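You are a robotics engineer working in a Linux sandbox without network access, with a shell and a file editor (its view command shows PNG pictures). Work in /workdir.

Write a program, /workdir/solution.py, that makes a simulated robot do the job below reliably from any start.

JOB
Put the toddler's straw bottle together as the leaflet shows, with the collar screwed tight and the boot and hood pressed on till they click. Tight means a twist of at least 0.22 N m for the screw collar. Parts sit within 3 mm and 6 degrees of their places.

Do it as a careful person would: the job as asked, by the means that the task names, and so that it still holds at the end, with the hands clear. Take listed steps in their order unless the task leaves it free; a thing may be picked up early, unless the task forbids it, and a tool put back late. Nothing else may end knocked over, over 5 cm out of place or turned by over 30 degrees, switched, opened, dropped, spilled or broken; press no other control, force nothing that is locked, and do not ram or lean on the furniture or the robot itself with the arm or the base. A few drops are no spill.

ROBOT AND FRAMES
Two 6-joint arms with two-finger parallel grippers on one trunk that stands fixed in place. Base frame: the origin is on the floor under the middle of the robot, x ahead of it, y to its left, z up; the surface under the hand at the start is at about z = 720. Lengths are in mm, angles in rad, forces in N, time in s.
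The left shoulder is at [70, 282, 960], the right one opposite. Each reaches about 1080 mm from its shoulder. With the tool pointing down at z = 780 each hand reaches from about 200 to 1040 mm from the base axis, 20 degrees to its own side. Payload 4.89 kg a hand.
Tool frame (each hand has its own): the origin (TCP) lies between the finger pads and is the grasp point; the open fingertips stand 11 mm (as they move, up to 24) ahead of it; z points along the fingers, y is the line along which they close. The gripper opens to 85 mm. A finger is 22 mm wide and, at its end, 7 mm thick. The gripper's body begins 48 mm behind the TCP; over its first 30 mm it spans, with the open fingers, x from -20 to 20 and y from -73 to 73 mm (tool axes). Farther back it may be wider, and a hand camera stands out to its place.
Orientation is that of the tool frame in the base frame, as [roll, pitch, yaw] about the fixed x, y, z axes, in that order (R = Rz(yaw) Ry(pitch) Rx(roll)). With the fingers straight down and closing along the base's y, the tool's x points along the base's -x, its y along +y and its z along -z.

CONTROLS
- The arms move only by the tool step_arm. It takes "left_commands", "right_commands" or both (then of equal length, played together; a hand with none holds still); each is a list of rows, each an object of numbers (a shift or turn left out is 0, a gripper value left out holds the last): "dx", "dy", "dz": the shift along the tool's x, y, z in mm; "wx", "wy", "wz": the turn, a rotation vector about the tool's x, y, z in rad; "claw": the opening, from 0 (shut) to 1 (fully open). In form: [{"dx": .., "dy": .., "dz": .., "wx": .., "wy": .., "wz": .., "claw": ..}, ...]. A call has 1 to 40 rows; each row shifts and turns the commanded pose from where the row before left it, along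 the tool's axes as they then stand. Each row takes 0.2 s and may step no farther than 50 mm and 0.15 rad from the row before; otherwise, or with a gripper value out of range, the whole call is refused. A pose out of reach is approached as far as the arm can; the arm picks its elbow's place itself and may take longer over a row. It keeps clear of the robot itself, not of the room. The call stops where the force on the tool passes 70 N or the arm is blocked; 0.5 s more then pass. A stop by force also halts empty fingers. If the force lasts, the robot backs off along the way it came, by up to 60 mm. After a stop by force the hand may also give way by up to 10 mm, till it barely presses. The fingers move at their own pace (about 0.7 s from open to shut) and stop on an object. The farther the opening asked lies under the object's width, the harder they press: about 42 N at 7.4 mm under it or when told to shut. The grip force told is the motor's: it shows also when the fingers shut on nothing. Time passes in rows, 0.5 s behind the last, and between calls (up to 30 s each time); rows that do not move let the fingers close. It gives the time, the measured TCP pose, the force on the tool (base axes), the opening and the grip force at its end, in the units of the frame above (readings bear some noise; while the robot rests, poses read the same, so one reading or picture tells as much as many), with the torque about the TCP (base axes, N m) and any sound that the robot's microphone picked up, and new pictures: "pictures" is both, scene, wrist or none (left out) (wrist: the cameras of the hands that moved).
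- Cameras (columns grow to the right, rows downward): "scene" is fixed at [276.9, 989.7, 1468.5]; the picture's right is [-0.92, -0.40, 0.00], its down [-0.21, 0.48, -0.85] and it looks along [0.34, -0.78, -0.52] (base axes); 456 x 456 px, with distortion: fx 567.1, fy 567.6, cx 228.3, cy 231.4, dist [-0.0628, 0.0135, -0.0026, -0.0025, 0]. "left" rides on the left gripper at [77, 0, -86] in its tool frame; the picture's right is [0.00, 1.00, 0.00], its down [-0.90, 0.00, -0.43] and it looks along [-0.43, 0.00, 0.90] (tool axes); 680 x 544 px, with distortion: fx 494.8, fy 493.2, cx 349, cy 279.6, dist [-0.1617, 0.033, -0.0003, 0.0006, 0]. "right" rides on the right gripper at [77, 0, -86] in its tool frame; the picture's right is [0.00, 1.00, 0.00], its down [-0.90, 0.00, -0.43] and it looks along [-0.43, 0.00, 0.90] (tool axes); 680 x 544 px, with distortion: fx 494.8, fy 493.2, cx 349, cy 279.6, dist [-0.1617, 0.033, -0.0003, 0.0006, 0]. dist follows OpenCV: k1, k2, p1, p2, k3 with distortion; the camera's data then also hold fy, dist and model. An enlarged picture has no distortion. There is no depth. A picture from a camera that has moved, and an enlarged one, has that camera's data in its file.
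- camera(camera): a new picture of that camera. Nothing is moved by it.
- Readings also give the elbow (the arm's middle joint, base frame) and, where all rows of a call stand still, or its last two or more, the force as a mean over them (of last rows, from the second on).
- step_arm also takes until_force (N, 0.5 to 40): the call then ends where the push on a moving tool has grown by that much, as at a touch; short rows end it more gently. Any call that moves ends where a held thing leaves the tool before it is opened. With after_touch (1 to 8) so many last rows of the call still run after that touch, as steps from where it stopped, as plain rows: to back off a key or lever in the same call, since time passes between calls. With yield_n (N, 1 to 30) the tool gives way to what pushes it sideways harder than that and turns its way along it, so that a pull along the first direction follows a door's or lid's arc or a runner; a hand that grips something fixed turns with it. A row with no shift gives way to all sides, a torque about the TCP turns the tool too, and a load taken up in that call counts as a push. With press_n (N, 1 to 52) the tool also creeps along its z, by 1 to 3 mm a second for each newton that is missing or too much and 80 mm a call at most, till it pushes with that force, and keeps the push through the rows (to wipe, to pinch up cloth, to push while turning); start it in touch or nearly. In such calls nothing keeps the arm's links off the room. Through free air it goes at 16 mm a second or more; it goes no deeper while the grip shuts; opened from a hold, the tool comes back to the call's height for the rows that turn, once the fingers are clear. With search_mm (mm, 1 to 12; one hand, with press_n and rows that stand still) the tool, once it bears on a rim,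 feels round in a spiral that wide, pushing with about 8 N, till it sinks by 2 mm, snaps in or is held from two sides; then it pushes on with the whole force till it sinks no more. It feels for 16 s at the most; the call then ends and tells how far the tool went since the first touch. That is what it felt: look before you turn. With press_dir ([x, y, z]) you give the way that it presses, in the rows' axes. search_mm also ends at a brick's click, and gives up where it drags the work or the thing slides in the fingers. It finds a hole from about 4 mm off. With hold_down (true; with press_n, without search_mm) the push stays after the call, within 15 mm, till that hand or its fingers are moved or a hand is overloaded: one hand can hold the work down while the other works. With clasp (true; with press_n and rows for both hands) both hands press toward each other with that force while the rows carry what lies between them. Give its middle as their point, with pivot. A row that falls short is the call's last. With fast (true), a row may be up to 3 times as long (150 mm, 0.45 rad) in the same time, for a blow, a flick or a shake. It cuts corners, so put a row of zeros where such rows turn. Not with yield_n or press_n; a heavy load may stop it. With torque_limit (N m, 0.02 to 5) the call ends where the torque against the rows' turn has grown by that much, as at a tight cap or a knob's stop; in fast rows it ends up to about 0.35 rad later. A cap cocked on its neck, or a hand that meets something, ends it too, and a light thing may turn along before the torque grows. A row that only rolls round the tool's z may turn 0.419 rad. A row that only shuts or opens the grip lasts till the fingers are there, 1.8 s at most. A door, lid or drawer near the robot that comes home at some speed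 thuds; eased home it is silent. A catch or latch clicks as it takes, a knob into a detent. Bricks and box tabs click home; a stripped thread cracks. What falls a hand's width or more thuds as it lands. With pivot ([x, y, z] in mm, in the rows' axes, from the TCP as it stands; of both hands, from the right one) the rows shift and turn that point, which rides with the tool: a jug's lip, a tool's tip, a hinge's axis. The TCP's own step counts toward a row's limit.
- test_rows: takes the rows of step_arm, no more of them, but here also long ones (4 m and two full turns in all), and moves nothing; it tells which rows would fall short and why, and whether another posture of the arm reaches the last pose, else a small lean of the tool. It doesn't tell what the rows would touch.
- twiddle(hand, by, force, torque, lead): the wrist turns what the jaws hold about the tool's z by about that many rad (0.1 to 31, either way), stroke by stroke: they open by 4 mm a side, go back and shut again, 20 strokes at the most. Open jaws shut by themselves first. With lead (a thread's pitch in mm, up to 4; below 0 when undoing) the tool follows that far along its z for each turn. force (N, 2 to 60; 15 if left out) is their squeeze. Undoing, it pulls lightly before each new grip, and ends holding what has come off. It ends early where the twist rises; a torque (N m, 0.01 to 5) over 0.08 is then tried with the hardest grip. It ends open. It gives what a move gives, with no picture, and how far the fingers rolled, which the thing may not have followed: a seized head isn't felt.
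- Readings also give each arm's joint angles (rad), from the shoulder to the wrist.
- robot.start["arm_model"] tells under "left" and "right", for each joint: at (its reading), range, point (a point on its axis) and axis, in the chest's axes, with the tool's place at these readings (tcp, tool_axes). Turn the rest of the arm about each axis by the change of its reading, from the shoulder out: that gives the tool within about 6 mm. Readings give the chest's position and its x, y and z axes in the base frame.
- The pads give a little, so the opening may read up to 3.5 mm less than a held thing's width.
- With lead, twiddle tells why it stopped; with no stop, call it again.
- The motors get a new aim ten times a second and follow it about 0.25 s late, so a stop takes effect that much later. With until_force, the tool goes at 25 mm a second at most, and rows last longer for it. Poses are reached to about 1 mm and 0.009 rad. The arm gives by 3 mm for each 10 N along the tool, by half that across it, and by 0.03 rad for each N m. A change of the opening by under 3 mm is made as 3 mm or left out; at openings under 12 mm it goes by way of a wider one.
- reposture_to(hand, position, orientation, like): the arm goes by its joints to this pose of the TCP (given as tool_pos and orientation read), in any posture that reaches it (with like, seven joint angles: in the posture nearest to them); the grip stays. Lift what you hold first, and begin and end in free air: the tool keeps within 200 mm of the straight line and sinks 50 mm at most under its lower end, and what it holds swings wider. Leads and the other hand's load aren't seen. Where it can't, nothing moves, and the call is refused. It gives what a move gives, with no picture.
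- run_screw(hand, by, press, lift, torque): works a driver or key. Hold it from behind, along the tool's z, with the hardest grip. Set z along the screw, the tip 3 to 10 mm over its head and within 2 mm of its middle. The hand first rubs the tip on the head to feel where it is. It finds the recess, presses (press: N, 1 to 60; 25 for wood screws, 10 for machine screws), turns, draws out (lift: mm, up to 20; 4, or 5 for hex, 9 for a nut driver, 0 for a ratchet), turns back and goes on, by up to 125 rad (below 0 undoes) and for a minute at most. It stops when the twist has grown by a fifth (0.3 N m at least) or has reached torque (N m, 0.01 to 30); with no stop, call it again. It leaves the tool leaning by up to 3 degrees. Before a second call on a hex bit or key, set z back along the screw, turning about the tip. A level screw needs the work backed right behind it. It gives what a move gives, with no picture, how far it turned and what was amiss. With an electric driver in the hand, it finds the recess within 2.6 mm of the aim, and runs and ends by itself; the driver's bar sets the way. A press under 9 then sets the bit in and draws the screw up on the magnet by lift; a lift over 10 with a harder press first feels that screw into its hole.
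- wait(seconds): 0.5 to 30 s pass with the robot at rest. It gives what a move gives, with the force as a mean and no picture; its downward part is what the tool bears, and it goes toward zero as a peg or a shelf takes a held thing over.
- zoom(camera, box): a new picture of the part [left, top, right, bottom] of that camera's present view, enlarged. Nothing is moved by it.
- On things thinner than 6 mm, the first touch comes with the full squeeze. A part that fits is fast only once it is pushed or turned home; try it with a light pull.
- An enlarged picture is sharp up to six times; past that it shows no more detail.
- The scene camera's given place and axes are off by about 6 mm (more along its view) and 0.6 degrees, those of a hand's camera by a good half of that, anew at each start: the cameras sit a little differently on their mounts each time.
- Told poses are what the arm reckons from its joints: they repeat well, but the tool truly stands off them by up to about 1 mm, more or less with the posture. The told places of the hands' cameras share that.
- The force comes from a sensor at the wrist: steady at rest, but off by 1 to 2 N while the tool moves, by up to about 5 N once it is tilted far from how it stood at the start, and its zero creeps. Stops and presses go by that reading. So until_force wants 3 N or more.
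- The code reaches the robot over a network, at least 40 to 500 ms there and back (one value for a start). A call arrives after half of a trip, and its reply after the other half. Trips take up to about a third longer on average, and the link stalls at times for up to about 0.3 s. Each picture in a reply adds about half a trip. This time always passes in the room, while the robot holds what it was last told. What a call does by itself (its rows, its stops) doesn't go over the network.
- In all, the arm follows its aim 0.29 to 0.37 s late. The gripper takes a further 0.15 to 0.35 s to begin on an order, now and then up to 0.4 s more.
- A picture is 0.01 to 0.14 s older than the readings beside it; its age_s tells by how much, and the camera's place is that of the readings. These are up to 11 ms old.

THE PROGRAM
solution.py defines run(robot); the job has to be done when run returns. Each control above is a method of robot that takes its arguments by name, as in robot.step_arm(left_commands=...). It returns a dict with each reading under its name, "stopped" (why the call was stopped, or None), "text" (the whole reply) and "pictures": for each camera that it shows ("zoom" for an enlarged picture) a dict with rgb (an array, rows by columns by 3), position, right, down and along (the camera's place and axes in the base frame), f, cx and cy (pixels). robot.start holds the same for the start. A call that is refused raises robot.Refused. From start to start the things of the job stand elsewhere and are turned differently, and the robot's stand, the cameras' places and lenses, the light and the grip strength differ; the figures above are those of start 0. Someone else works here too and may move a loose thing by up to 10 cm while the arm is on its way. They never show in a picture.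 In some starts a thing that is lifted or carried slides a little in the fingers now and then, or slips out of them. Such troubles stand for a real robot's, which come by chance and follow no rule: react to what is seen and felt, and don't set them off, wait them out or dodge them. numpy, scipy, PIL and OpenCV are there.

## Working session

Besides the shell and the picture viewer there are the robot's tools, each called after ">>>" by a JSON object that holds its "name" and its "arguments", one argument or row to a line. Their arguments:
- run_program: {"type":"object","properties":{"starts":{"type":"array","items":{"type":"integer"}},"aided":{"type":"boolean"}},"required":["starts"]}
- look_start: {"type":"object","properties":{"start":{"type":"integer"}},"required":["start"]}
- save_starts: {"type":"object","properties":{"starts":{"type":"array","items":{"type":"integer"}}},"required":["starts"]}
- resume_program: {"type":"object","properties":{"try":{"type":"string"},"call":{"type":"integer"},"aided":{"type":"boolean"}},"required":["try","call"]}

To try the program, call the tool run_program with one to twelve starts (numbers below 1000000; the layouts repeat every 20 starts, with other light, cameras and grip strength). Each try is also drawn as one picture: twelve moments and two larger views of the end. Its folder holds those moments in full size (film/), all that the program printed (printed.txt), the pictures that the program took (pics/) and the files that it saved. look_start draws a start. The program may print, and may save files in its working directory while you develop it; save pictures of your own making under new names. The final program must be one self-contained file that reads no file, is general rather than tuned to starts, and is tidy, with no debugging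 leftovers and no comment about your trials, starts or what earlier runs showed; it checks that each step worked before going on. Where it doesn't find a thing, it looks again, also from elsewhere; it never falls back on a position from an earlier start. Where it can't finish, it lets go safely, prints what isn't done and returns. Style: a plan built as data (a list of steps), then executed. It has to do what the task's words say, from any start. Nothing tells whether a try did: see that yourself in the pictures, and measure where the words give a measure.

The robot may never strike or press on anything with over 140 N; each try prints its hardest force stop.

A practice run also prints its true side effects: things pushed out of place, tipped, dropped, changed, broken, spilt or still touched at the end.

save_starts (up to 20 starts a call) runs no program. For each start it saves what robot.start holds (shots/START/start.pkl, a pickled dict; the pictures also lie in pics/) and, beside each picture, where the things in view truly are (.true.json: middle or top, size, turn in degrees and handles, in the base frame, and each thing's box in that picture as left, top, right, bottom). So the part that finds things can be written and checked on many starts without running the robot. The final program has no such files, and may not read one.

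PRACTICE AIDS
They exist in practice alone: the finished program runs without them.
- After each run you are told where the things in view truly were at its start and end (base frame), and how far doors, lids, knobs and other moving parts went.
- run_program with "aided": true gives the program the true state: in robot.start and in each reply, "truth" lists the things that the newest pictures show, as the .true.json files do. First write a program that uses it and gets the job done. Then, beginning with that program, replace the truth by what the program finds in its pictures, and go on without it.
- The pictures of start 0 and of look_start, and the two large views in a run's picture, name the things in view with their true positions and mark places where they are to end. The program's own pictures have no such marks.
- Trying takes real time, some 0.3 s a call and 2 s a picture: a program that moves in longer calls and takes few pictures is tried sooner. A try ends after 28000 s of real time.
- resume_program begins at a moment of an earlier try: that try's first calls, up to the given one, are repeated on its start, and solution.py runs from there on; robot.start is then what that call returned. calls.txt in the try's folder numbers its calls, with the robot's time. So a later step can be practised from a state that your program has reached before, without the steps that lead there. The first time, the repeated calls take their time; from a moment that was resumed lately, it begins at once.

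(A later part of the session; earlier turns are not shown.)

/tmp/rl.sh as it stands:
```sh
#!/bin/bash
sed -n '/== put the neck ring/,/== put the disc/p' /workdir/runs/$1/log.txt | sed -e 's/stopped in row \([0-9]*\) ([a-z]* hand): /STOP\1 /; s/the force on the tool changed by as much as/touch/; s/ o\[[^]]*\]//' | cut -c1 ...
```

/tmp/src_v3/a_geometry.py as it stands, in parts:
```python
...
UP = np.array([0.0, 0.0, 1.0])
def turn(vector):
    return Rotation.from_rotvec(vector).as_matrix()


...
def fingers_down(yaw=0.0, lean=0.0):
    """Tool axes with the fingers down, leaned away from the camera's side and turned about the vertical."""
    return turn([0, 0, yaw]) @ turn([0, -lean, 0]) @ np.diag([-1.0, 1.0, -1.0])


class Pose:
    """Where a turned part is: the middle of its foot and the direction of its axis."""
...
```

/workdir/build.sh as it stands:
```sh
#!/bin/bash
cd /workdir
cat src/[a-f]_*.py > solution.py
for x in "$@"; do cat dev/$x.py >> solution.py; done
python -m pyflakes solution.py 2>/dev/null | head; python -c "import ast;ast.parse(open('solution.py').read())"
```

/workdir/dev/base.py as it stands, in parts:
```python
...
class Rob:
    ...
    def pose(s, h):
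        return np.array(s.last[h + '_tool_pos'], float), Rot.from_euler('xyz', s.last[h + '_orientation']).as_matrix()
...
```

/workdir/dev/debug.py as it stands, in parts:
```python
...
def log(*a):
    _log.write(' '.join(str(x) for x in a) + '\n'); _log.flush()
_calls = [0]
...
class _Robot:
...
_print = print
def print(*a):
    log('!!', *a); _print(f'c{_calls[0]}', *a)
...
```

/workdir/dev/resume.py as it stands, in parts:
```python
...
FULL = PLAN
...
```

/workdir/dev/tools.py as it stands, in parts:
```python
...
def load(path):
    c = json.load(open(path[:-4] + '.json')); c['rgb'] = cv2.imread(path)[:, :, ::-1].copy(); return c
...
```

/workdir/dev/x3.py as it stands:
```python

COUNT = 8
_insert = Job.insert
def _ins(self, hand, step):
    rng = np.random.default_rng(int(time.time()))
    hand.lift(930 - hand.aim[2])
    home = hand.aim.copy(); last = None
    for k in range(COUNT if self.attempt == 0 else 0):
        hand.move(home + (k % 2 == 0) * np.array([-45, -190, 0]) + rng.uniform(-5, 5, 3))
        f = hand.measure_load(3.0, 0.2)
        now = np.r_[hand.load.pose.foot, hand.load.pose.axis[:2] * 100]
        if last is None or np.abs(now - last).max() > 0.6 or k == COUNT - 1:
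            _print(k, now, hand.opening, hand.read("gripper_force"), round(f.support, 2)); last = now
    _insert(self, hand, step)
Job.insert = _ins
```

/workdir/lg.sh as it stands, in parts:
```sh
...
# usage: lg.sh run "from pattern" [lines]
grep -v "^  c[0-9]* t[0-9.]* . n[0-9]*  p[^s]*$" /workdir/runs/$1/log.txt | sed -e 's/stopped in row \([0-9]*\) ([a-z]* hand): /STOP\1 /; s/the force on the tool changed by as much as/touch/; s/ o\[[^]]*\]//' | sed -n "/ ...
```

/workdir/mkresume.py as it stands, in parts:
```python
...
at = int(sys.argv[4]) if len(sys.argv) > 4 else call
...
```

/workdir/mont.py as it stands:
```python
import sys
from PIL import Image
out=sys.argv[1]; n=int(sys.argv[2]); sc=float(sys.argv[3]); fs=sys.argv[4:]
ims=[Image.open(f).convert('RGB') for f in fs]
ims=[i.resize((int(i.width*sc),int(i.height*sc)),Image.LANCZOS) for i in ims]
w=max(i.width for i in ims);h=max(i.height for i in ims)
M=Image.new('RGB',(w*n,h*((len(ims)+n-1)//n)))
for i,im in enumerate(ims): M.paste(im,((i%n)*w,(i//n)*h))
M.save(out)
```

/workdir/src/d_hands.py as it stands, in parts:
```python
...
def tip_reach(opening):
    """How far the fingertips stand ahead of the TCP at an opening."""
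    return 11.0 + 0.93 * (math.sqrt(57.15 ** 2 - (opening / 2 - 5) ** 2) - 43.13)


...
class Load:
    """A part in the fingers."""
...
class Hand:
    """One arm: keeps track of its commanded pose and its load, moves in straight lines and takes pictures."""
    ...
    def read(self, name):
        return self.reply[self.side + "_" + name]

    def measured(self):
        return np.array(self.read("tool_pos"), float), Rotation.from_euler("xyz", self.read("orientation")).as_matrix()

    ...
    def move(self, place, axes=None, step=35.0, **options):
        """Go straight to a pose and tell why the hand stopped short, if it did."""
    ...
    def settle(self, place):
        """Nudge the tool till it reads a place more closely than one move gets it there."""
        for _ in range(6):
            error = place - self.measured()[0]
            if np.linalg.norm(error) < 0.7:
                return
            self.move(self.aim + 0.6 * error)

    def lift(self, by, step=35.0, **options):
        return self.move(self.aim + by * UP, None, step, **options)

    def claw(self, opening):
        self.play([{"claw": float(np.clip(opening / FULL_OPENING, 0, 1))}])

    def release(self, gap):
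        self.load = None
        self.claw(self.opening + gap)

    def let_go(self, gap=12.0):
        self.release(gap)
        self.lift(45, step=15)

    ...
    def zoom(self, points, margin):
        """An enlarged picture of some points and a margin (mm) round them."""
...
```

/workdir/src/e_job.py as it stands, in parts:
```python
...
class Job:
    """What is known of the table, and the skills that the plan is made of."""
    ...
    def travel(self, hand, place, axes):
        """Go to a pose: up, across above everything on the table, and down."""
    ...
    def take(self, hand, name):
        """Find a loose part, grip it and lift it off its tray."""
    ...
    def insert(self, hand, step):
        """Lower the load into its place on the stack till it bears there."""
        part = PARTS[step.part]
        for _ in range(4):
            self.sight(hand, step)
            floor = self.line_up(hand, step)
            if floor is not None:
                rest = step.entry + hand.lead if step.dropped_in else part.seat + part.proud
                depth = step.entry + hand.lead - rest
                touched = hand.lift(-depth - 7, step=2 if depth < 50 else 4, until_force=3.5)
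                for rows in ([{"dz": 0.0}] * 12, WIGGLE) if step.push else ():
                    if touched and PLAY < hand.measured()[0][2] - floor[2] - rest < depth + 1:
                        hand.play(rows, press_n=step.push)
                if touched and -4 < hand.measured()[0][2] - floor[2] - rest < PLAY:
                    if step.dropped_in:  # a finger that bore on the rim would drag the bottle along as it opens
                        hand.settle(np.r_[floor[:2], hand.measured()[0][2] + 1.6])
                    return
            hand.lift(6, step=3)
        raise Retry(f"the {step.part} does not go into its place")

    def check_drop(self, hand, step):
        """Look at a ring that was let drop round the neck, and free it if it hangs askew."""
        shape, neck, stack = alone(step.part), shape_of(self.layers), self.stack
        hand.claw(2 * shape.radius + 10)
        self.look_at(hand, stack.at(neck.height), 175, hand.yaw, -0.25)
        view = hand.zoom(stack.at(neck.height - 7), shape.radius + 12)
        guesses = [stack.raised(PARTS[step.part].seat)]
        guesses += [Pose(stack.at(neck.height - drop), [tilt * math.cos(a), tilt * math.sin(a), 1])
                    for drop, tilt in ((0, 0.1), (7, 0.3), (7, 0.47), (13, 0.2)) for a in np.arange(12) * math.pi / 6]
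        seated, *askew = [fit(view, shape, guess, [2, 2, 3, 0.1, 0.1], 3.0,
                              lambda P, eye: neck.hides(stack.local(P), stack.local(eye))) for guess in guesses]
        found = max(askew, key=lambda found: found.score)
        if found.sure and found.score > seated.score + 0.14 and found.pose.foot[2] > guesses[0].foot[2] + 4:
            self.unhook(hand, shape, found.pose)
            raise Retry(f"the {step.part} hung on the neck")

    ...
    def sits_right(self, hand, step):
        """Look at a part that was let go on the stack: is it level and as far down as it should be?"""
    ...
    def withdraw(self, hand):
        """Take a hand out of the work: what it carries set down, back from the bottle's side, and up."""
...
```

View /workdir/pics/m.png

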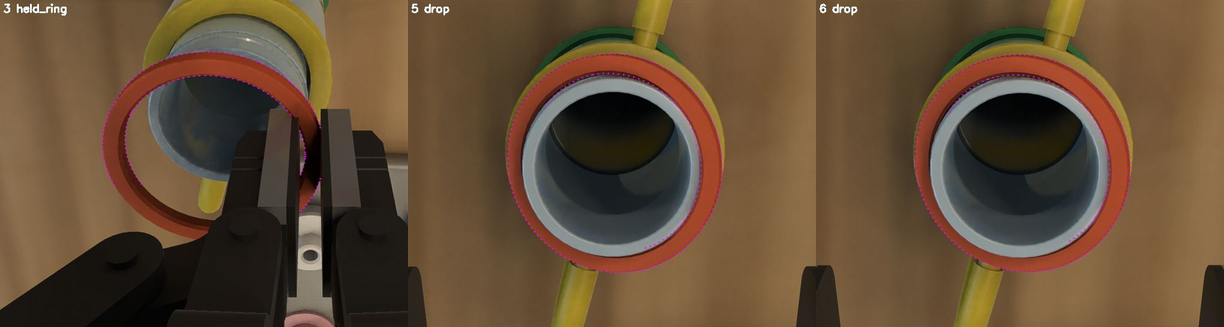

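```bash
cd /workdir; ls runs/047_start104/state* | tr '\n' ' ' | sed 's/runs.047_start104.//g'; grep -n "== put the neck" runs/047_start{104,108,118}/log.txt
cat > dev/x4.py <<'EOF'

# (depth, outward bias, pretilt, gap)
VARIANTS = [(2.7, 0, 0, 7.5), (2.7, 0, 0, 26), (2.7, 0.5, 0, 26), (2.7, 0.0, 0.08, 26)]
ROUNDS = 12
V = [None]
def _reach_under(self, hand, place, ring):
    hand.move(place - 2.5 * ring.axis, step=1, until_force=3)
    level, outward = hand.measured()[0], 8.0 * hand.axes[:, 1]
    if not V[0][0]: return ring
    hand.settle(level + 1.2 * UP)
    hand.move(hand.aim + outward, step=4)
    hand.move(level + outward - V[0][0] * UP, step=1, until_force=3)
    return Pose(ring.foot + outward, ring.axis)
Job.reach_under = _reach_under
_settle = Hand.settle
_want = [None]
def _st(self, place):
    if self.load:
        _, bias, tilt, _ = V[0]
        place = place + bias * self.axes[:, 1]
        if tilt:
            _settle(self, place)
            tips = self.aim + 24 * self.axes[:, 2]
            R = turn(tilt * np.cross(-self.axes[:, 1], UP))
            place = tips + R @ (place - tips)
            self.move(tips + R @ (self.aim - tips), R @ self.axes)
        _want[0] = place
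    _settle(self, place)
Hand.settle = _st
def snap(*a): return 0
def run(robot):
    job = Job(_Robot(robot)); hand = job.hands["left"]; step = FULL[8]; home = None; res = {v: [] for v in VARIANTS}
    try:
        for k in range(ROUNDS * len(VARIANTS)):
            V[0] = VARIANTS[k % len(VARIANTS)]; log('== trial', k, V[0])
            try:
                job.take(hand, "ring")
            except Retry as e:
                _print('take', e); job.withdraw(hand); continue
            home = home or hand.load.origin
            job.insert(hand, step)
            lead, off = hand.lead, (hand.measured()[0] - _want[0]) @ hand.axes
            hand.let_go(V[0][3]); hung = 0
            for _ in range(5):
                try: job.check_drop(hand, step); break
                except Retry: hung += 1
            res[V[0]].append(hung); log('RESULT', V[0], f'lead {lead:.1f}', off, hung)
            job.sits_right(hand, step)
            axes = fingers_down(1.57); hand.claw(60)
            job.travel(hand, job.stack.at(115.8 + tip_reach(51) + 25), axes)
            hand.move(job.stack.at(115.8 + tip_reach(51)), step=8, until_force=4)
            hand.claw(49.3); hand.lift(24, step=3); hand.lift(20)
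            job.travel(hand, home.at(tip_reach(51) + 25), axes)
            hand.move(home.at(tip_reach(51) + 1.0), step=8, until_force=4)
            hand.claw(60); hand.lift(40)
            job.loose["ring"] = home
    except (Retry, Stuck) as e:
        _print('ended', k, e)
    for v, r in res.items(): _print(v, r)
EOF
python mkresume.py 047_start108 $(grep -o "== put the neck ring on (call [0-9]*" runs/047_start108/log.txt | grep -o "[0-9]*$"); head -2 dev/resume.py; ./build.sh debug resume x4
```

```text
state_0002.pkl state_0027.pkl state_0035.pkl state_0060.pkl state_0066.pkl state_0091.pkl state_0100.pkl state_0106.pkl state_0135.pkl state_0174.pkl state_0201.pkl state_0225.pkl state_0250.pkl state_0276.pkl state_0288.pkl state_0345.pkl state_0350.pkl state_0392.pkl state_0401.pkl runs/047_start104/log.txt:126:== put the neck ring on (call 135)
runs/047_start108/log.txt:125:== put the neck ring on (call 134)
runs/047_start118/log.txt:128:== put the neck ring on (call 137)
(('boot', 0.0), ('bottle', 5), ('handles', 109.0)) 8

_calls[0] = 134
```

>>> {"name": "resume_program", "arguments": {
  "try": "047_start108",
  "call": 134
}}

```text
start 108: the program ran to its end; ended at 370 s after 112 calls; force stops 0; side effects: none; picture: runs/058_start108/film.png
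truly, at the start (base frame, mm): bottle boot middle [740.0, -37.0, 733.0], turned 74.0 degrees; handle ring middle [800.0, 179.0, 760.0], turned -85.0 degrees; neck ring middle [679.0, 134.0, 734.0], turned 5.0 degrees; straw disc middle [644.0, -153.0, 736.0], turned 0.0 degrees; valve straw middle [803.0, -245.0, 795.0], turned 0.0 degrees; drinking spout middle [644.0, -243.0, 745.0], turned 0.0 degrees; toddler bottle middle [671.0, 228.0, 789.0], turned -85.0 degrees; screw collar middle [724.0, -154.0, 740.0], turned 0.0 degrees; spout hood middle [806.0, -160.0, 745.0], turned 0.0 degrees; straw bottle tray middle [735.0, 183.0, 756.0], turned -85.0 degrees; lid parts tray middle [724.0, -199.0, 742.0], turned -90.0 degrees
truly, at the end (base frame, mm): bottle boot middle [740.0, -37.0, 733.0], turned 74.0 degrees; handle ring middle [740.0, -37.0, 803.0], turned -88.0 degrees; neck ring middle [739.0, -37.0, 837.0], turned 5.0 degrees; straw disc middle [644.0, -153.0, 736.0], turned 0.0 degrees; valve straw middle [803.0, -245.0, 795.0], turned 0.0 degrees; drinking spout middle [644.0, -243.0, 745.0], turned 0.0 degrees; toddler bottle middle [740.0, -37.0, 790.0], turned -85.0 degrees; screw collar middle [724.0, -154.0, 740.0], turned 0.0 degrees; spout hood middle [806.0, -160.0, 745.0], turned 0.0 degrees; lid parts tray middle [724.0, -199.0, 742.0], turned -90.0 degrees; straw bottle leaflet middle [988.0, 35.0, 853.0], turned -92.0 degrees
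ended 1 the ring is nowhere to be seen
(2.7, 0, 0, 7.5) [1]
(2.7, 0, 0, 26) []
(2.7, 0.5, 0, 26) []
(2.7, 0.0, 0.08, 26) []
```

```bash
cd /workdir; grep -h RESULT runs/058_start108/log.txt | sort -s -k2,5 | cut -c8-80 | awk '{printf "%s; ", $0} NR%3==0{print ""}'
```

```text
(2.7, 0, 0, 7.5) lead 2.8 [-0.04  0.04 -0.5 ] 1; 
```

```bash
cd /workdir; sed -n '/RESULT/,/== trial 1/p' runs/058_start108/log.txt | sed -e 's/stopped in row \([0-9]*\) ([a-z]* hand): /STOP\1 /; s/the force on the tool changed by as much as/touch/; s/ o\[[^]]*\]//' | cut -c1-130 | tail -16 | head -11; grep "drop seated" runs/058_start108/log.txt
```

```text
  #0 c195 insp ring [740.28 -36.63 720.24] dtop [ 1.   -0.03  0.58] ax [ 4.88 -0.36] sup 0.96 fill 0.93
  c196 t287.5 l n1  p[740.4, -38.8, 926.5] F[0.7, 0.0, -0.2] Mz0.01 w60.5  
  c197 t288.6 l n1  p[740.3, -38.8, 929.6] F[-0.2, 1.0, 0.1] Mz-0.01 w60.5  
  c198 t293.9 l n22  p[740.9, -36.5, 929.7] F[0.2, -0.5, -0.1] Mz0.01 w60.5  
  c199 t295.2 l n2  p[741.4, -36.8, 880.8] F[0.5, -0.1, -0.3] Mz0.02 w60.5  
  c200 t297.0 l n4 {'until_force': 4} p[741.1, -36.7, 855.5] F[0.0, -0.3, -0.2] Mz0.04 w60.5  
  c201 t299.6 l n1  p[740.8, -36.6, 856.2] F[-0.6, -0.1, -0.2] Mz0.02 w50.8  
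  c202 t302.0 l n9  p[741.1, -36.6, 880.0] F[-0.1, 0.1, -0.3] Mz-0.01 w49.3 STOP9 the held thing left the tool; the commanded p 
  c203 t303.1 l n1  p[740.9, -36.8, 899.8] F[-0.1, 0.1, -0.7] Mz0.01 w49.3  
  c204 t304.2 l n1  p[741.0, -36.4, 929.9] F[-0.5, -0.6, -0.8] Mz-0.02 w49.3  
  c205 t306.3 l n6  p[679.0, 133.4, 929.5] F[0.6, 0.4, 0.0] Mz-0.01 w49.3  
  #0 drop seated 0.81 [739.44 -36.79 836.07] askew 1.00 [740.4  -36.43 846.79] [-0.29 -0.04  0.96]
  #0 drop seated 0.97 [740.82 -36.32 835.39] askew 0.95 [740.55 -36.24 837.78] [ 0.09 -0.03  1.  ]
  #0 drop seated 0.95 [740.84 -36.34 835.34] askew 0.93 [740.56 -36.22 837.85] [ 0.09 -0.04  1.  ]
```

```bash
cd /workdir; python - <<'EOF'
def sub(path, old, new):
    s = open(path).read()
    assert s.count(old) == 1, (path, old, s.count(old))
    open(path, 'w').write(s.replace(old, new))
sub('src/e_job.py', 'found.score > seated.score + 0.14', 'found.score > seated.score + 0.1')
sub('src/e_job.py', '''                    if step.dropped_in:  # a finger that bore on the rim would drag the bottle along as it opens
                        hand.settle(np.r_[floor[:2], hand.measured()[0][2] + 1.6])
                    return
''', '''                    if step.dropped_in:
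                        self.poise(hand, np.r_[floor[:2], hand.measured()[0][2]])
                    return
''')
sub('src/e_job.py', '''    def check_drop(self, hand, step):
''', '''    def poise(self, hand, place):
        """Ready a ring for its drop: the finger off the rim, and the free side, which falls first, tipped up."""
        swing = turn(0.12 * np.cross(UP, hand.axes[:, 1]))
        ahead = hand.load.pose.foot[2] * hand.axes[:, 2]
        place = place + ahead - swing @ ahead + 1.6 * UP
        hand.lift(2)
        hand.move(place, swing @ hand.axes)
        hand.settle(place)

    def check_drop(self, hand, step):
''')
EOF
python - <<'EOF'
import sys; sys.path.insert(0,'/workdir')
import numpy as np
from scipy.spatial.transform import Rotation as R
y=np.array([1.,0,0]); S=R.from_rotvec(0.12*np.cross([0,0,1],y)).as_matrix(); print('free side goes to', S@(-44*y))
EOF
sed -i 's/^COUNT = 8/COUNT = 24/' dev/x3.py; python mkresume.py 047_start108 134 8 134 9; ./build.sh debug resume x3
```

```text
free side goes to [-43.68357998   0.           5.26733712]
(('boot', 0.0), ('bottle', 5), ('handles', 109.0)) 8
```

>>> {"name": "resume_program", "arguments": {
  "try": "047_start108",
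  "call": 134
}}

```text
start 108: the program ran to its end; ended at 357 s after 110 calls; force stops 0; side effects: none; picture: runs/059_start108/film.png
truly, at the start (base frame, mm): bottle boot middle [740.0, -37.0, 733.0], turned 74.0 degrees; handle ring middle [800.0, 179.0, 760.0], turned -85.0 degrees; neck ring middle [679.0, 134.0, 734.0], turned 5.0 degrees; straw disc middle [644.0, -153.0, 736.0], turned 0.0 degrees; valve straw middle [803.0, -245.0, 795.0], turned 0.0 degrees; drinking spout middle [644.0, -243.0, 745.0], turned 0.0 degrees; toddler bottle middle [671.0, 228.0, 789.0], turned -85.0 degrees; screw collar middle [724.0, -154.0, 740.0], turned 0.0 degrees; spout hood middle [806.0, -160.0, 745.0], turned 0.0 degrees; straw bottle tray middle [735.0, 183.0, 756.0], turned -85.0 degrees; lid parts tray middle [724.0, -199.0, 742.0], turned -90.0 degrees
truly, at the end (base frame, mm): bottle boot middle [740.0, -37.0, 733.0], turned 74.0 degrees; handle ring middle [740.0, -37.0, 803.0], turned -88.0 degrees; neck ring middle [741.0, -37.0, 837.0], turned 3.0 degrees; straw disc middle [644.0, -153.0, 736.0], turned 0.0 degrees; valve straw middle [803.0, -245.0, 795.0], turned 0.0 degrees; drinking spout middle [644.0, -243.0, 745.0], turned 0.0 degrees; toddler bottle middle [740.0, -37.0, 790.0], turned -85.0 degrees; screw collar middle [724.0, -154.0, 740.0], turned 0.0 degrees; spout hood middle [806.0, -160.0, 745.0], turned 0.0 degrees
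0 [  0.61 -22.5   21.22  -0.03   0.1 ] 6.5 41.2 1.0
15 [  0.65 -22.5   21.26  -0.04  -0.58] 6.5 40.8 1.0
23 [  0.64 -22.5   21.32   0.08  -0.73] 6.5 41.2 1.0
c231 Trouble with the step 'put the neck ring on': the ring hung on the neck.
c241 The bottle is put together.
```

```bash
cd /workdir; /tmp/rl.sh 059_start108 | sed -n '/c20[5-9] /,$p' | head -16 | cut -c1-150; grep "drop seated" runs/059_start108/log.txt; echo; grep -h -B12 "drop seated" runs/058_start108/log.txt | head -12 | sed -e 's/stopped in row \([0-9]*\) ([a-z]* hand): /STOP\1 /; s/the force on the tool changed by as much as/touch/; s/ o\[[^]]*\]//' | cut -c1-150 | head -8
```

```text
  c205 t299.7 l n1  p[764.3, -61.7, 925.4] F[0.3, -0.4, 0.2] Mz0.02 w6.5  
  #25 c206 held ring [741.51 -61.36 904.7 ] ax [ 1.37 -5.11] in tool [  0.65 -22.54  21.38] [ 0.22 -6.43] foot 0.99 sup 1.00 fill 0.98
  #26 c207 meas bottle [739.97 -36.49 719.82] dtop [-1.07  0.16  0.04] ax [-0.24  0.48] sup 0.91 fill 0.47
  c208 t302.8 l n1  p[763.2, -36.9, 925.1] F[0.0, 0.2, 0.0] Mz-0.01 w6.5  
  c209 t306.0 l n4 {'until_force': 4} p[763.3, -36.2, 888.6] F[-0.3, -0.5, 0.2] Mz0.0 w6.5  
  #27 c210 held ring [740.88 -35.78 867.67] ax [-0.28 -4.61] in tool [  0.61 -22.51  21.38] [ 0.85 -7.58] foot 0.99 sup 1.00 fill 0.98
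  #28 c211 meas bottle [740.15 -36.43 719.85] dtop [ 0.17 -0.03  0.03] ax [-0.24 -0.18] sup 0.94 fill 0.41
  c212 t308.2 l n3 {'until_force': 4} p[762.5, -37.2, 881.0] F[0.1, -0.2, -0.2] Mz0.02 w6.5  
  c213 t309.7 l n4 {'until_force': 3.5} p[762.9, -37.0, 879.3] F[-0.3, 0.1, 0.8] Mz0.02 w6.5 STOP4 touch w 
  c214 t310.8 l n1  p[762.9, -37.1, 881.3] F[0.2, -0.2, -0.2] Mz0.04 w6.5  
  c215 t311.9 l n1  p[765.2, -36.2, 880.9] F[-0.3, -0.1, -0.2] Mz0.0 w6.5  
  c216 t312.9 l n1  p[764.6, -36.7, 880.9] F[-0.8, 0.0, 0.1] Mz0.02 w6.5  
  c217 t314.4 l n1  p[764.6, -36.7, 880.8] F[-0.4, 0.2, 0.2] Mz0.02 w14.0  
  c218 t315.9 l n3  p[764.8, -37.1, 925.5] F[-0.4, 0.4, -0.5] Mz-0.01 w14.0  
  c219 t317.6 l n1  p[764.9, -37.0, 925.6] F[-0.5, 0.1, -0.4] Mz-0.01 w60.8  
  c220 t318.6 l n1  p[764.8, -36.9, 929.6] F[-0.1, -0.2, -0.1] Mz-0.01 w60.8  
  #29 drop seated 0.82 [739.48 -36.86 835.57] askew 0.98 [740.48 -36.21 847.42] [-0.29 -0.07  0.96]
  #30 drop seated 0.96 [740.8  -36.42 835.55] askew 0.96 [740.88 -36.36 836.52] [-0.07 -0.02  1.  ]

  #0 c162 meas bottle [740.13 -36.37 719.69] dtop [0.24 0.25 0.03] ax [-0.15 -0.19] sup 0.92 fill 0.38
  c163 t239.7 l n2 {'until_force': 4} p[762.8, -36.2, 880.8] F[0.3, -0.5, -0.3] Mz0.01 w6.5  
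  c164 t241.2 l n4 {'until_force': 3.5} p[762.9, -36.2, 879.4] F[0.3, 0.4, 0.6] Mz0.0 w6.5 STOP4 touch w 
  c165 t242.3 l n1  p[762.2, -37.1, 880.1] F[0.2, -0.1, -0.8] Mz0.0 w6.5  
  c166 t243.4 l n1  p[762.3, -37.1, 880.2] F[0.2, -0.2, -0.6] Mz0.0 w6.5  
  c167 t244.5 l n1  p[762.5, -37.0, 881.5] F[0.4, 0.1, -0.4] Mz0.01 w6.5  
  c168 t246.0 l n1  p[762.5, -37.0, 881.5] F[0.4, 0.1, -0.4] Mz0.01 w14.0  
  c169 t247.7 l n4  p[762.5, -37.0, 926.0] F[0.1, 0.1, 0.1] Mz-0.02 w14.0  
```

```bash
cd /workdir; cat > dev/x5.py <<'EOF'

TILT, LIFT, GAP, BIAS = 0.28, 0.4, 7.5, 0.0
def run(robot):
    job = Job(_Robot(robot)); hand = job.hands["left"]; step = FULL[8]
    hand.load = Load("ring", Pose([0.6, -22.5, 21.4], [0, 0, -1]), None, hand.opening, 1.57)
    job.stack = Pose([740.15, -36.43, 719.85])
    place = np.r_[762.55 + BIAS, -36.85, hand.measured()[0][2]]
    swing = turn(TILT * np.cross(UP, hand.axes[:, 1]))
    ahead = hand.load.pose.foot[2] * hand.axes[:, 2]
    place = place + ahead - swing @ ahead + LIFT * UP
    hand.lift(2)
    hand.move(place + 1.5 * UP, swing @ hand.axes)
    hand.settle(place)
    _print('off', hand.measured()[0] - place, hand.read("ft_force"))
    hand.let_go(GAP)
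    job.unhook = lambda h, s, p: _print('HUNG', p.foot, p.axis)
    try: job.check_drop(hand, step); _print('seated')
    except Retry: pass
EOF
./build.sh debug resume x5
```

```text
(no output)
```

>>> {"name": "resume_program", "arguments": {
  "try": "059_start108",
  "call": 213
}}

```text
start 108: the program ran to its end; ended at 323 s after 12 calls; force stops 0; side effects: none; picture: runs/060_start108/film.png
truly, at the start (base frame, mm): bottle boot middle [740.0, -37.0, 733.0], turned 74.0 degrees; handle ring middle [800.0, 179.0, 760.0], turned -85.0 degrees; neck ring middle [679.0, 134.0, 734.0], turned 5.0 degrees; straw disc middle [644.0, -153.0, 736.0], turned 0.0 degrees; valve straw middle [803.0, -245.0, 795.0], turned 0.0 degrees; drinking spout middle [644.0, -243.0, 745.0], turned 0.0 degrees; toddler bottle middle [671.0, 228.0, 789.0], turned -85.0 degrees; screw collar middle [724.0, -154.0, 740.0], turned 0.0 degrees; spout hood middle [806.0, -160.0, 745.0], turned 0.0 degrees; straw bottle tray middle [735.0, 183.0, 756.0], turned -85.0 degrees; lid parts tray middle [724.0, -199.0, 742.0], turned -90.0 degrees
truly, at the end (base frame, mm): bottle boot middle [740.0, -37.0, 733.0], turned 74.0 degrees; handle ring middle [740.0, -37.0, 803.0], turned -88.0 degrees; neck ring middle [740.0, -37.0, 849.0], turned 4.0 degrees; straw disc middle [644.0, -153.0, 736.0], turned 0.0 degrees; valve straw middle [803.0, -245.0, 795.0], turned 0.0 degrees; drinking spout middle [644.0, -243.0, 745.0], turned 0.0 degrees; toddler bottle middle [740.0, -37.0, 790.0], turned -85.0 degrees; screw collar middle [724.0, -154.0, 740.0], turned 0.0 degrees; spout hood middle [806.0, -160.0, 745.0], turned 0.0 degrees; lid parts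 tray middle [724.0, -199.0, 742.0], turned -90.0 degrees; straw bottle leaflet middle [988.0, 35.0, 853.0], turned -92.0 degrees; straw bottle tray middle [735.0, 183.0, 756.0], turned -85.0 degrees
off [0.34 0.03 0.37] [-1.3, 0.3, 0.4]
HUNG [740.76 -36.13 846.74] [-0.23 -0.1   0.97]
```

```bash
cd /workdir; python - <<'EOF'
s=open('dev/x5.py').read()
s=s.replace('0.28, 0.4, 7.5, 0.0','0.0, 1.6, 24, 0.6').replace('    hand.let_go(GAP)\n','    hand.zoom(job.stack.at(130), 40); hand.release(GAP); hand.zoom(job.stack.at(130), 40); hand.lift(45, step=15)\n')
open('dev/x5.py','w').write(s)
EOF
./build.sh debug resume x5
```

```text
(no output)
```

>>> {"name": "resume_program", "arguments": {
  "try": "059_start108",
  "call": 213
}}

```text
start 108: the program ran to its end; ended at 324 s after 15 calls; force stops 0; side effects: none; picture: runs/061_start108/film.png
truly, at the start (base frame, mm): bottle boot middle [740.0, -37.0, 733.0], turned 74.0 degrees; handle ring middle [800.0, 179.0, 760.0], turned -85.0 degrees; neck ring middle [679.0, 134.0, 734.0], turned 5.0 degrees; straw disc middle [644.0, -153.0, 736.0], turned 0.0 degrees; valve straw middle [803.0, -245.0, 795.0], turned 0.0 degrees; drinking spout middle [644.0, -243.0, 745.0], turned 0.0 degrees; toddler bottle middle [671.0, 228.0, 789.0], turned -85.0 degrees; screw collar middle [724.0, -154.0, 740.0], turned 0.0 degrees; spout hood middle [806.0, -160.0, 745.0], turned 0.0 degrees; straw bottle tray middle [735.0, 183.0, 756.0], turned -85.0 degrees; lid parts tray middle [724.0, -199.0, 742.0], turned -90.0 degrees
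truly, at the end (base frame, mm): bottle boot middle [740.0, -37.0, 733.0], turned 74.0 degrees; handle ring middle [740.0, -37.0, 803.0], turned -88.0 degrees; neck ring middle [741.0, -37.0, 837.0], turned 4.0 degrees; straw disc middle [644.0, -153.0, 736.0], turned 0.0 degrees; valve straw middle [803.0, -245.0, 795.0], turned 0.0 degrees; drinking spout middle [644.0, -243.0, 745.0], turned 0.0 degrees; toddler bottle middle [740.0, -37.0, 790.0], turned -85.0 degrees; screw collar middle [724.0, -154.0, 740.0], turned 0.0 degrees; spout hood middle [806.0, -160.0, 745.0], turned 0.0 degrees; lid parts tray middle [724.0, -199.0, 742.0], turned -90.0 degrees; straw bottle leaflet middle [988.0, 35.0, 853.0], turned -92.0 degrees; straw bottle tray middle [735.0, 183.0, 756.0], turned -85.0 degrees
off [0.25 0.45 0.4 ] [-0.2, 0.4, 0.0]
seated
```

```bash
cd /workdir; python mont.py pics/m.png 3 0.6 runs/061_start108/pics/*_zoom.png
```

```text
(no output)
```

View /workdir/pics/m.png

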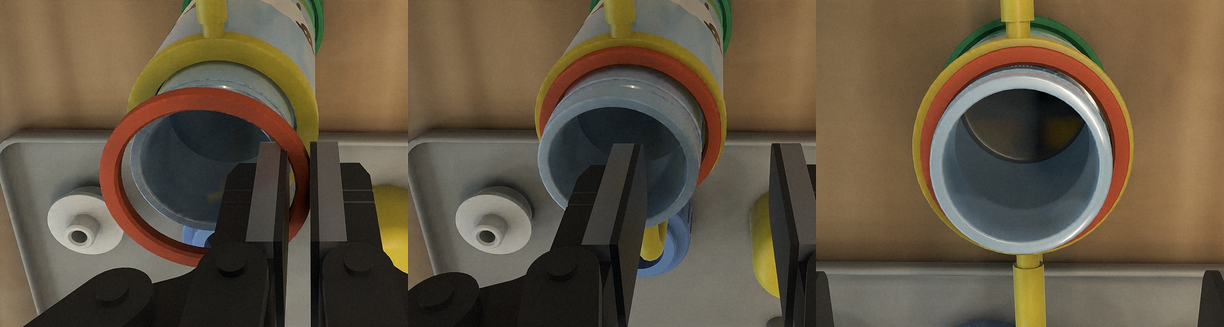

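```bash
cd /workdir; sed -i 's/^TILT, LIFT, GAP, BIAS = .*/TILT, LIFT, GAP, BIAS = 0.0, 1.6, 24, -0.3/; s/hand.zoom(job.stack.at(130), 40); //g' dev/x5.py; ./build.sh debug resume x5
```

```text
(no output)
```

>>> {"name": "resume_program", "arguments": {
  "try": "059_start108",
  "call": 213
}}

```text
start 108: the program ran to its end; ended at 324 s after 12 calls; force stops 0; side effects: none; picture: runs/062_start108/film.png
truly, at the start (base frame, mm): bottle boot middle [740.0, -37.0, 733.0], turned 74.0 degrees; handle ring middle [800.0, 179.0, 760.0], turned -85.0 degrees; neck ring middle [679.0, 134.0, 734.0], turned 5.0 degrees; straw disc middle [644.0, -153.0, 736.0], turned 0.0 degrees; valve straw middle [803.0, -245.0, 795.0], turned 0.0 degrees; drinking spout middle [644.0, -243.0, 745.0], turned 0.0 degrees; toddler bottle middle [671.0, 228.0, 789.0], turned -85.0 degrees; screw collar middle [724.0, -154.0, 740.0], turned 0.0 degrees; spout hood middle [806.0, -160.0, 745.0], turned 0.0 degrees; straw bottle tray middle [735.0, 183.0, 756.0], turned -85.0 degrees; lid parts tray middle [724.0, -199.0, 742.0], turned -90.0 degrees
truly, at the end (base frame, mm): bottle boot middle [740.0, -37.0, 733.0], turned 74.0 degrees; handle ring middle [740.0, -37.0, 803.0], turned -88.0 degrees; neck ring middle [740.0, -37.0, 849.0], turned 4.0 degrees; straw disc middle [644.0, -153.0, 736.0], turned 0.0 degrees; valve straw middle [803.0, -245.0, 795.0], turned 0.0 degrees; drinking spout middle [644.0, -243.0, 745.0], turned 0.0 degrees; toddler bottle middle [740.0, -37.0, 790.0], turned -85.0 degrees; screw collar middle [724.0, -154.0, 740.0], turned 0.0 degrees; spout hood middle [806.0, -160.0, 745.0], turned 0.0 degrees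; lid parts tray middle [724.0, -199.0, 742.0], turned -90.0 degrees; straw bottle leaflet middle [988.0, 35.0, 853.0], turned -92.0 degrees; straw bottle tray middle [735.0, 183.0, 756.0], turned -85.0 degrees
off [-0.35  0.35  0.4 ] [-0.5, -0.1, 0.2]
HUNG [740.51 -36.15 846.94] [-0.29 -0.02  0.96]
```

```bash
cd /workdir; sed -i 's/^TILT, LIFT, GAP, BIAS = .*/TILT, LIFT, GAP, BIAS = 0.0, 1.6, 7.5, 0.6/' dev/x5.py; ./build.sh debug resume x5
```

```text
(no output)
```

>>> {"name": "resume_program", "arguments": {
  "try": "059_start108",
  "call": 213
}}

```text
start 108: the program ran to its end; ended at 323 s after 13 calls; force stops 0; side effects: none; picture: runs/063_start108/film.png
truly, at the start (base frame, mm): bottle boot middle [740.0, -37.0, 733.0], turned 74.0 degrees; handle ring middle [800.0, 179.0, 760.0], turned -85.0 degrees; neck ring middle [679.0, 134.0, 734.0], turned 5.0 degrees; straw disc middle [644.0, -153.0, 736.0], turned 0.0 degrees; valve straw middle [803.0, -245.0, 795.0], turned 0.0 degrees; drinking spout middle [644.0, -243.0, 745.0], turned 0.0 degrees; toddler bottle middle [671.0, 228.0, 789.0], turned -85.0 degrees; screw collar middle [724.0, -154.0, 740.0], turned 0.0 degrees; spout hood middle [806.0, -160.0, 745.0], turned 0.0 degrees; straw bottle tray middle [735.0, 183.0, 756.0], turned -85.0 degrees; lid parts tray middle [724.0, -199.0, 742.0], turned -90.0 degrees
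truly, at the end (base frame, mm): bottle boot middle [740.0, -37.0, 733.0], turned 74.0 degrees; handle ring middle [740.0, -37.0, 803.0], turned -88.0 degrees; neck ring middle [741.0, -37.0, 837.0], turned 10.0 degrees; straw disc middle [644.0, -153.0, 736.0], turned 0.0 degrees; valve straw middle [803.0, -245.0, 795.0], turned 0.0 degrees; drinking spout middle [644.0, -243.0, 745.0], turned 0.0 degrees; toddler bottle middle [740.0, -37.0, 790.0], turned -85.0 degrees; screw collar middle [724.0, -154.0, 740.0], turned 0.0 degrees; spout hood middle [806.0, -160.0, 745.0], turned 0.0 degrees; lid parts tray middle [724.0, -199.0, 742.0], turned -90.0 degrees; straw bottle leaflet middle [988.0, 35.0, 853.0], turned -92.0 degrees; straw bottle tray middle [735.0, 183.0, 756.0], turned -85.0 degrees
off [0.25 0.45 0.4 ] [-0.2, 0.4, 0.0]
seated
```

```bash
cd /workdir; sed -i 's/^TILT, LIFT, GAP, BIAS = .*/TILT, LIFT, GAP, BIAS = 0.0, 1.6, 7.5, 1.9/' dev/x5.py; ./build.sh debug resume x5
```

```text
(no output)
```

>>> {"name": "resume_program", "arguments": {
  "try": "059_start108",
  "call": 213
}}

```text
start 108: the program ran to its end; ended at 324 s after 13 calls; force stops 0; side effects: none; picture: runs/064_start108/film.png
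truly, at the start (base frame, mm): bottle boot middle [740.0, -37.0, 733.0], turned 74.0 degrees; handle ring middle [800.0, 179.0, 760.0], turned -85.0 degrees; neck ring middle [679.0, 134.0, 734.0], turned 5.0 degrees; straw disc middle [644.0, -153.0, 736.0], turned 0.0 degrees; valve straw middle [803.0, -245.0, 795.0], turned 0.0 degrees; drinking spout middle [644.0, -243.0, 745.0], turned 0.0 degrees; toddler bottle middle [671.0, 228.0, 789.0], turned -85.0 degrees; screw collar middle [724.0, -154.0, 740.0], turned 0.0 degrees; spout hood middle [806.0, -160.0, 745.0], turned 0.0 degrees; straw bottle tray middle [735.0, 183.0, 756.0], turned -85.0 degrees; lid parts tray middle [724.0, -199.0, 742.0], turned -90.0 degrees
truly, at the end (base frame, mm): bottle boot middle [740.0, -37.0, 733.0], turned 74.0 degrees; handle ring middle [740.0, -37.0, 803.0], turned -88.0 degrees; neck ring middle [740.0, -37.0, 848.0], turned 3.0 degrees; straw disc middle [644.0, -153.0, 736.0], turned 0.0 degrees; valve straw middle [803.0, -245.0, 795.0], turned 0.0 degrees; drinking spout middle [644.0, -243.0, 745.0], turned 0.0 degrees; toddler bottle middle [740.0, -37.0, 790.0], turned -85.0 degrees; screw collar middle [724.0, -154.0, 740.0], turned 0.0 degrees; spout hood middle [806.0, -160.0, 745.0], turned 0.0 degrees; lid parts tray middle [724.0, -199.0, 742.0], turned -90.0 degrees; straw bottle leaflet middle [988.0, 35.0, 853.0], turned -92.0 degrees; straw bottle tray middle [735.0, 183.0, 756.0], turned -85.0 degrees
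off [ 0.25  0.45 -0.2 ] [-0.1, -0.2, -0.1]
HUNG [739.89 -36.5  846.61] [0.27 0.05 0.96]
```

```bash
cd /workdir; python - <<'EOF'
import re
def sub(path, old, new):
    s = open(path).read()
    assert s.count(old) == 1, (path, old, s.count(old))
    open(path, 'w').write(s.replace(old, new))
s = open('src/e_job.py').read()
a, b = s.index('    def poise('), s.index('    def check_drop(')
s = s[:a] + '''    def poise(self, hand, floor):
        """Ready a ring for its drop: the finger off the rim, and a little outward, as it swings in when let go."""
        outward = min(0.35 * hand.lead, 1.0) * hand.axes[:, 1]
        hand.settle(np.r_[floor[:2], hand.measured()[0][2] + 1.6] + outward)

''' + s[b:]
open('src/e_job.py', 'w').write(s)
sub('src/e_job.py', 'self.poise(hand, np.r_[floor[:2], hand.measured()[0][2]])', 'self.poise(hand, floor)')
sub('src/d_hands.py', '''        """Nudge the tool till it reads a place more closely than one move gets it there."""
        for _ in range(6):
            error = place - self.measured()[0]
            if np.linalg.norm(error) < 0.7:
''', '''        """Nudge the tool closer to a place than one move gets it, most of all along the line of its fingers' travel."""
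        for tolerance in np.arange(0.35, 0.9, 0.05):
            error = place - self.measured()[0]
            if np.linalg.norm(error @ self.axes * [0.7, 1.0, 0.5]) < tolerance:
''')
EOF
cat >> dev/debug.py <<'EOF'
_poise = Job.poise
def _po(self, hand, floor):
    c = _calls[0]; z = hand.measured()[0][2]; _poise(self, hand, floor)
    log(f'  POISE lead {hand.lead:.1f} nudges {_calls[0] - c} off', ((hand.measured()[0] - floor) @ hand.axes)[:2], f'up {hand.measured()[0][2] - z:.1f}')
Job.poise = _po
EOF
./build.sh debug; awk 'length>120{print FILENAME": "FNR": "length}' src/*.py
```

```text
(no output)
```

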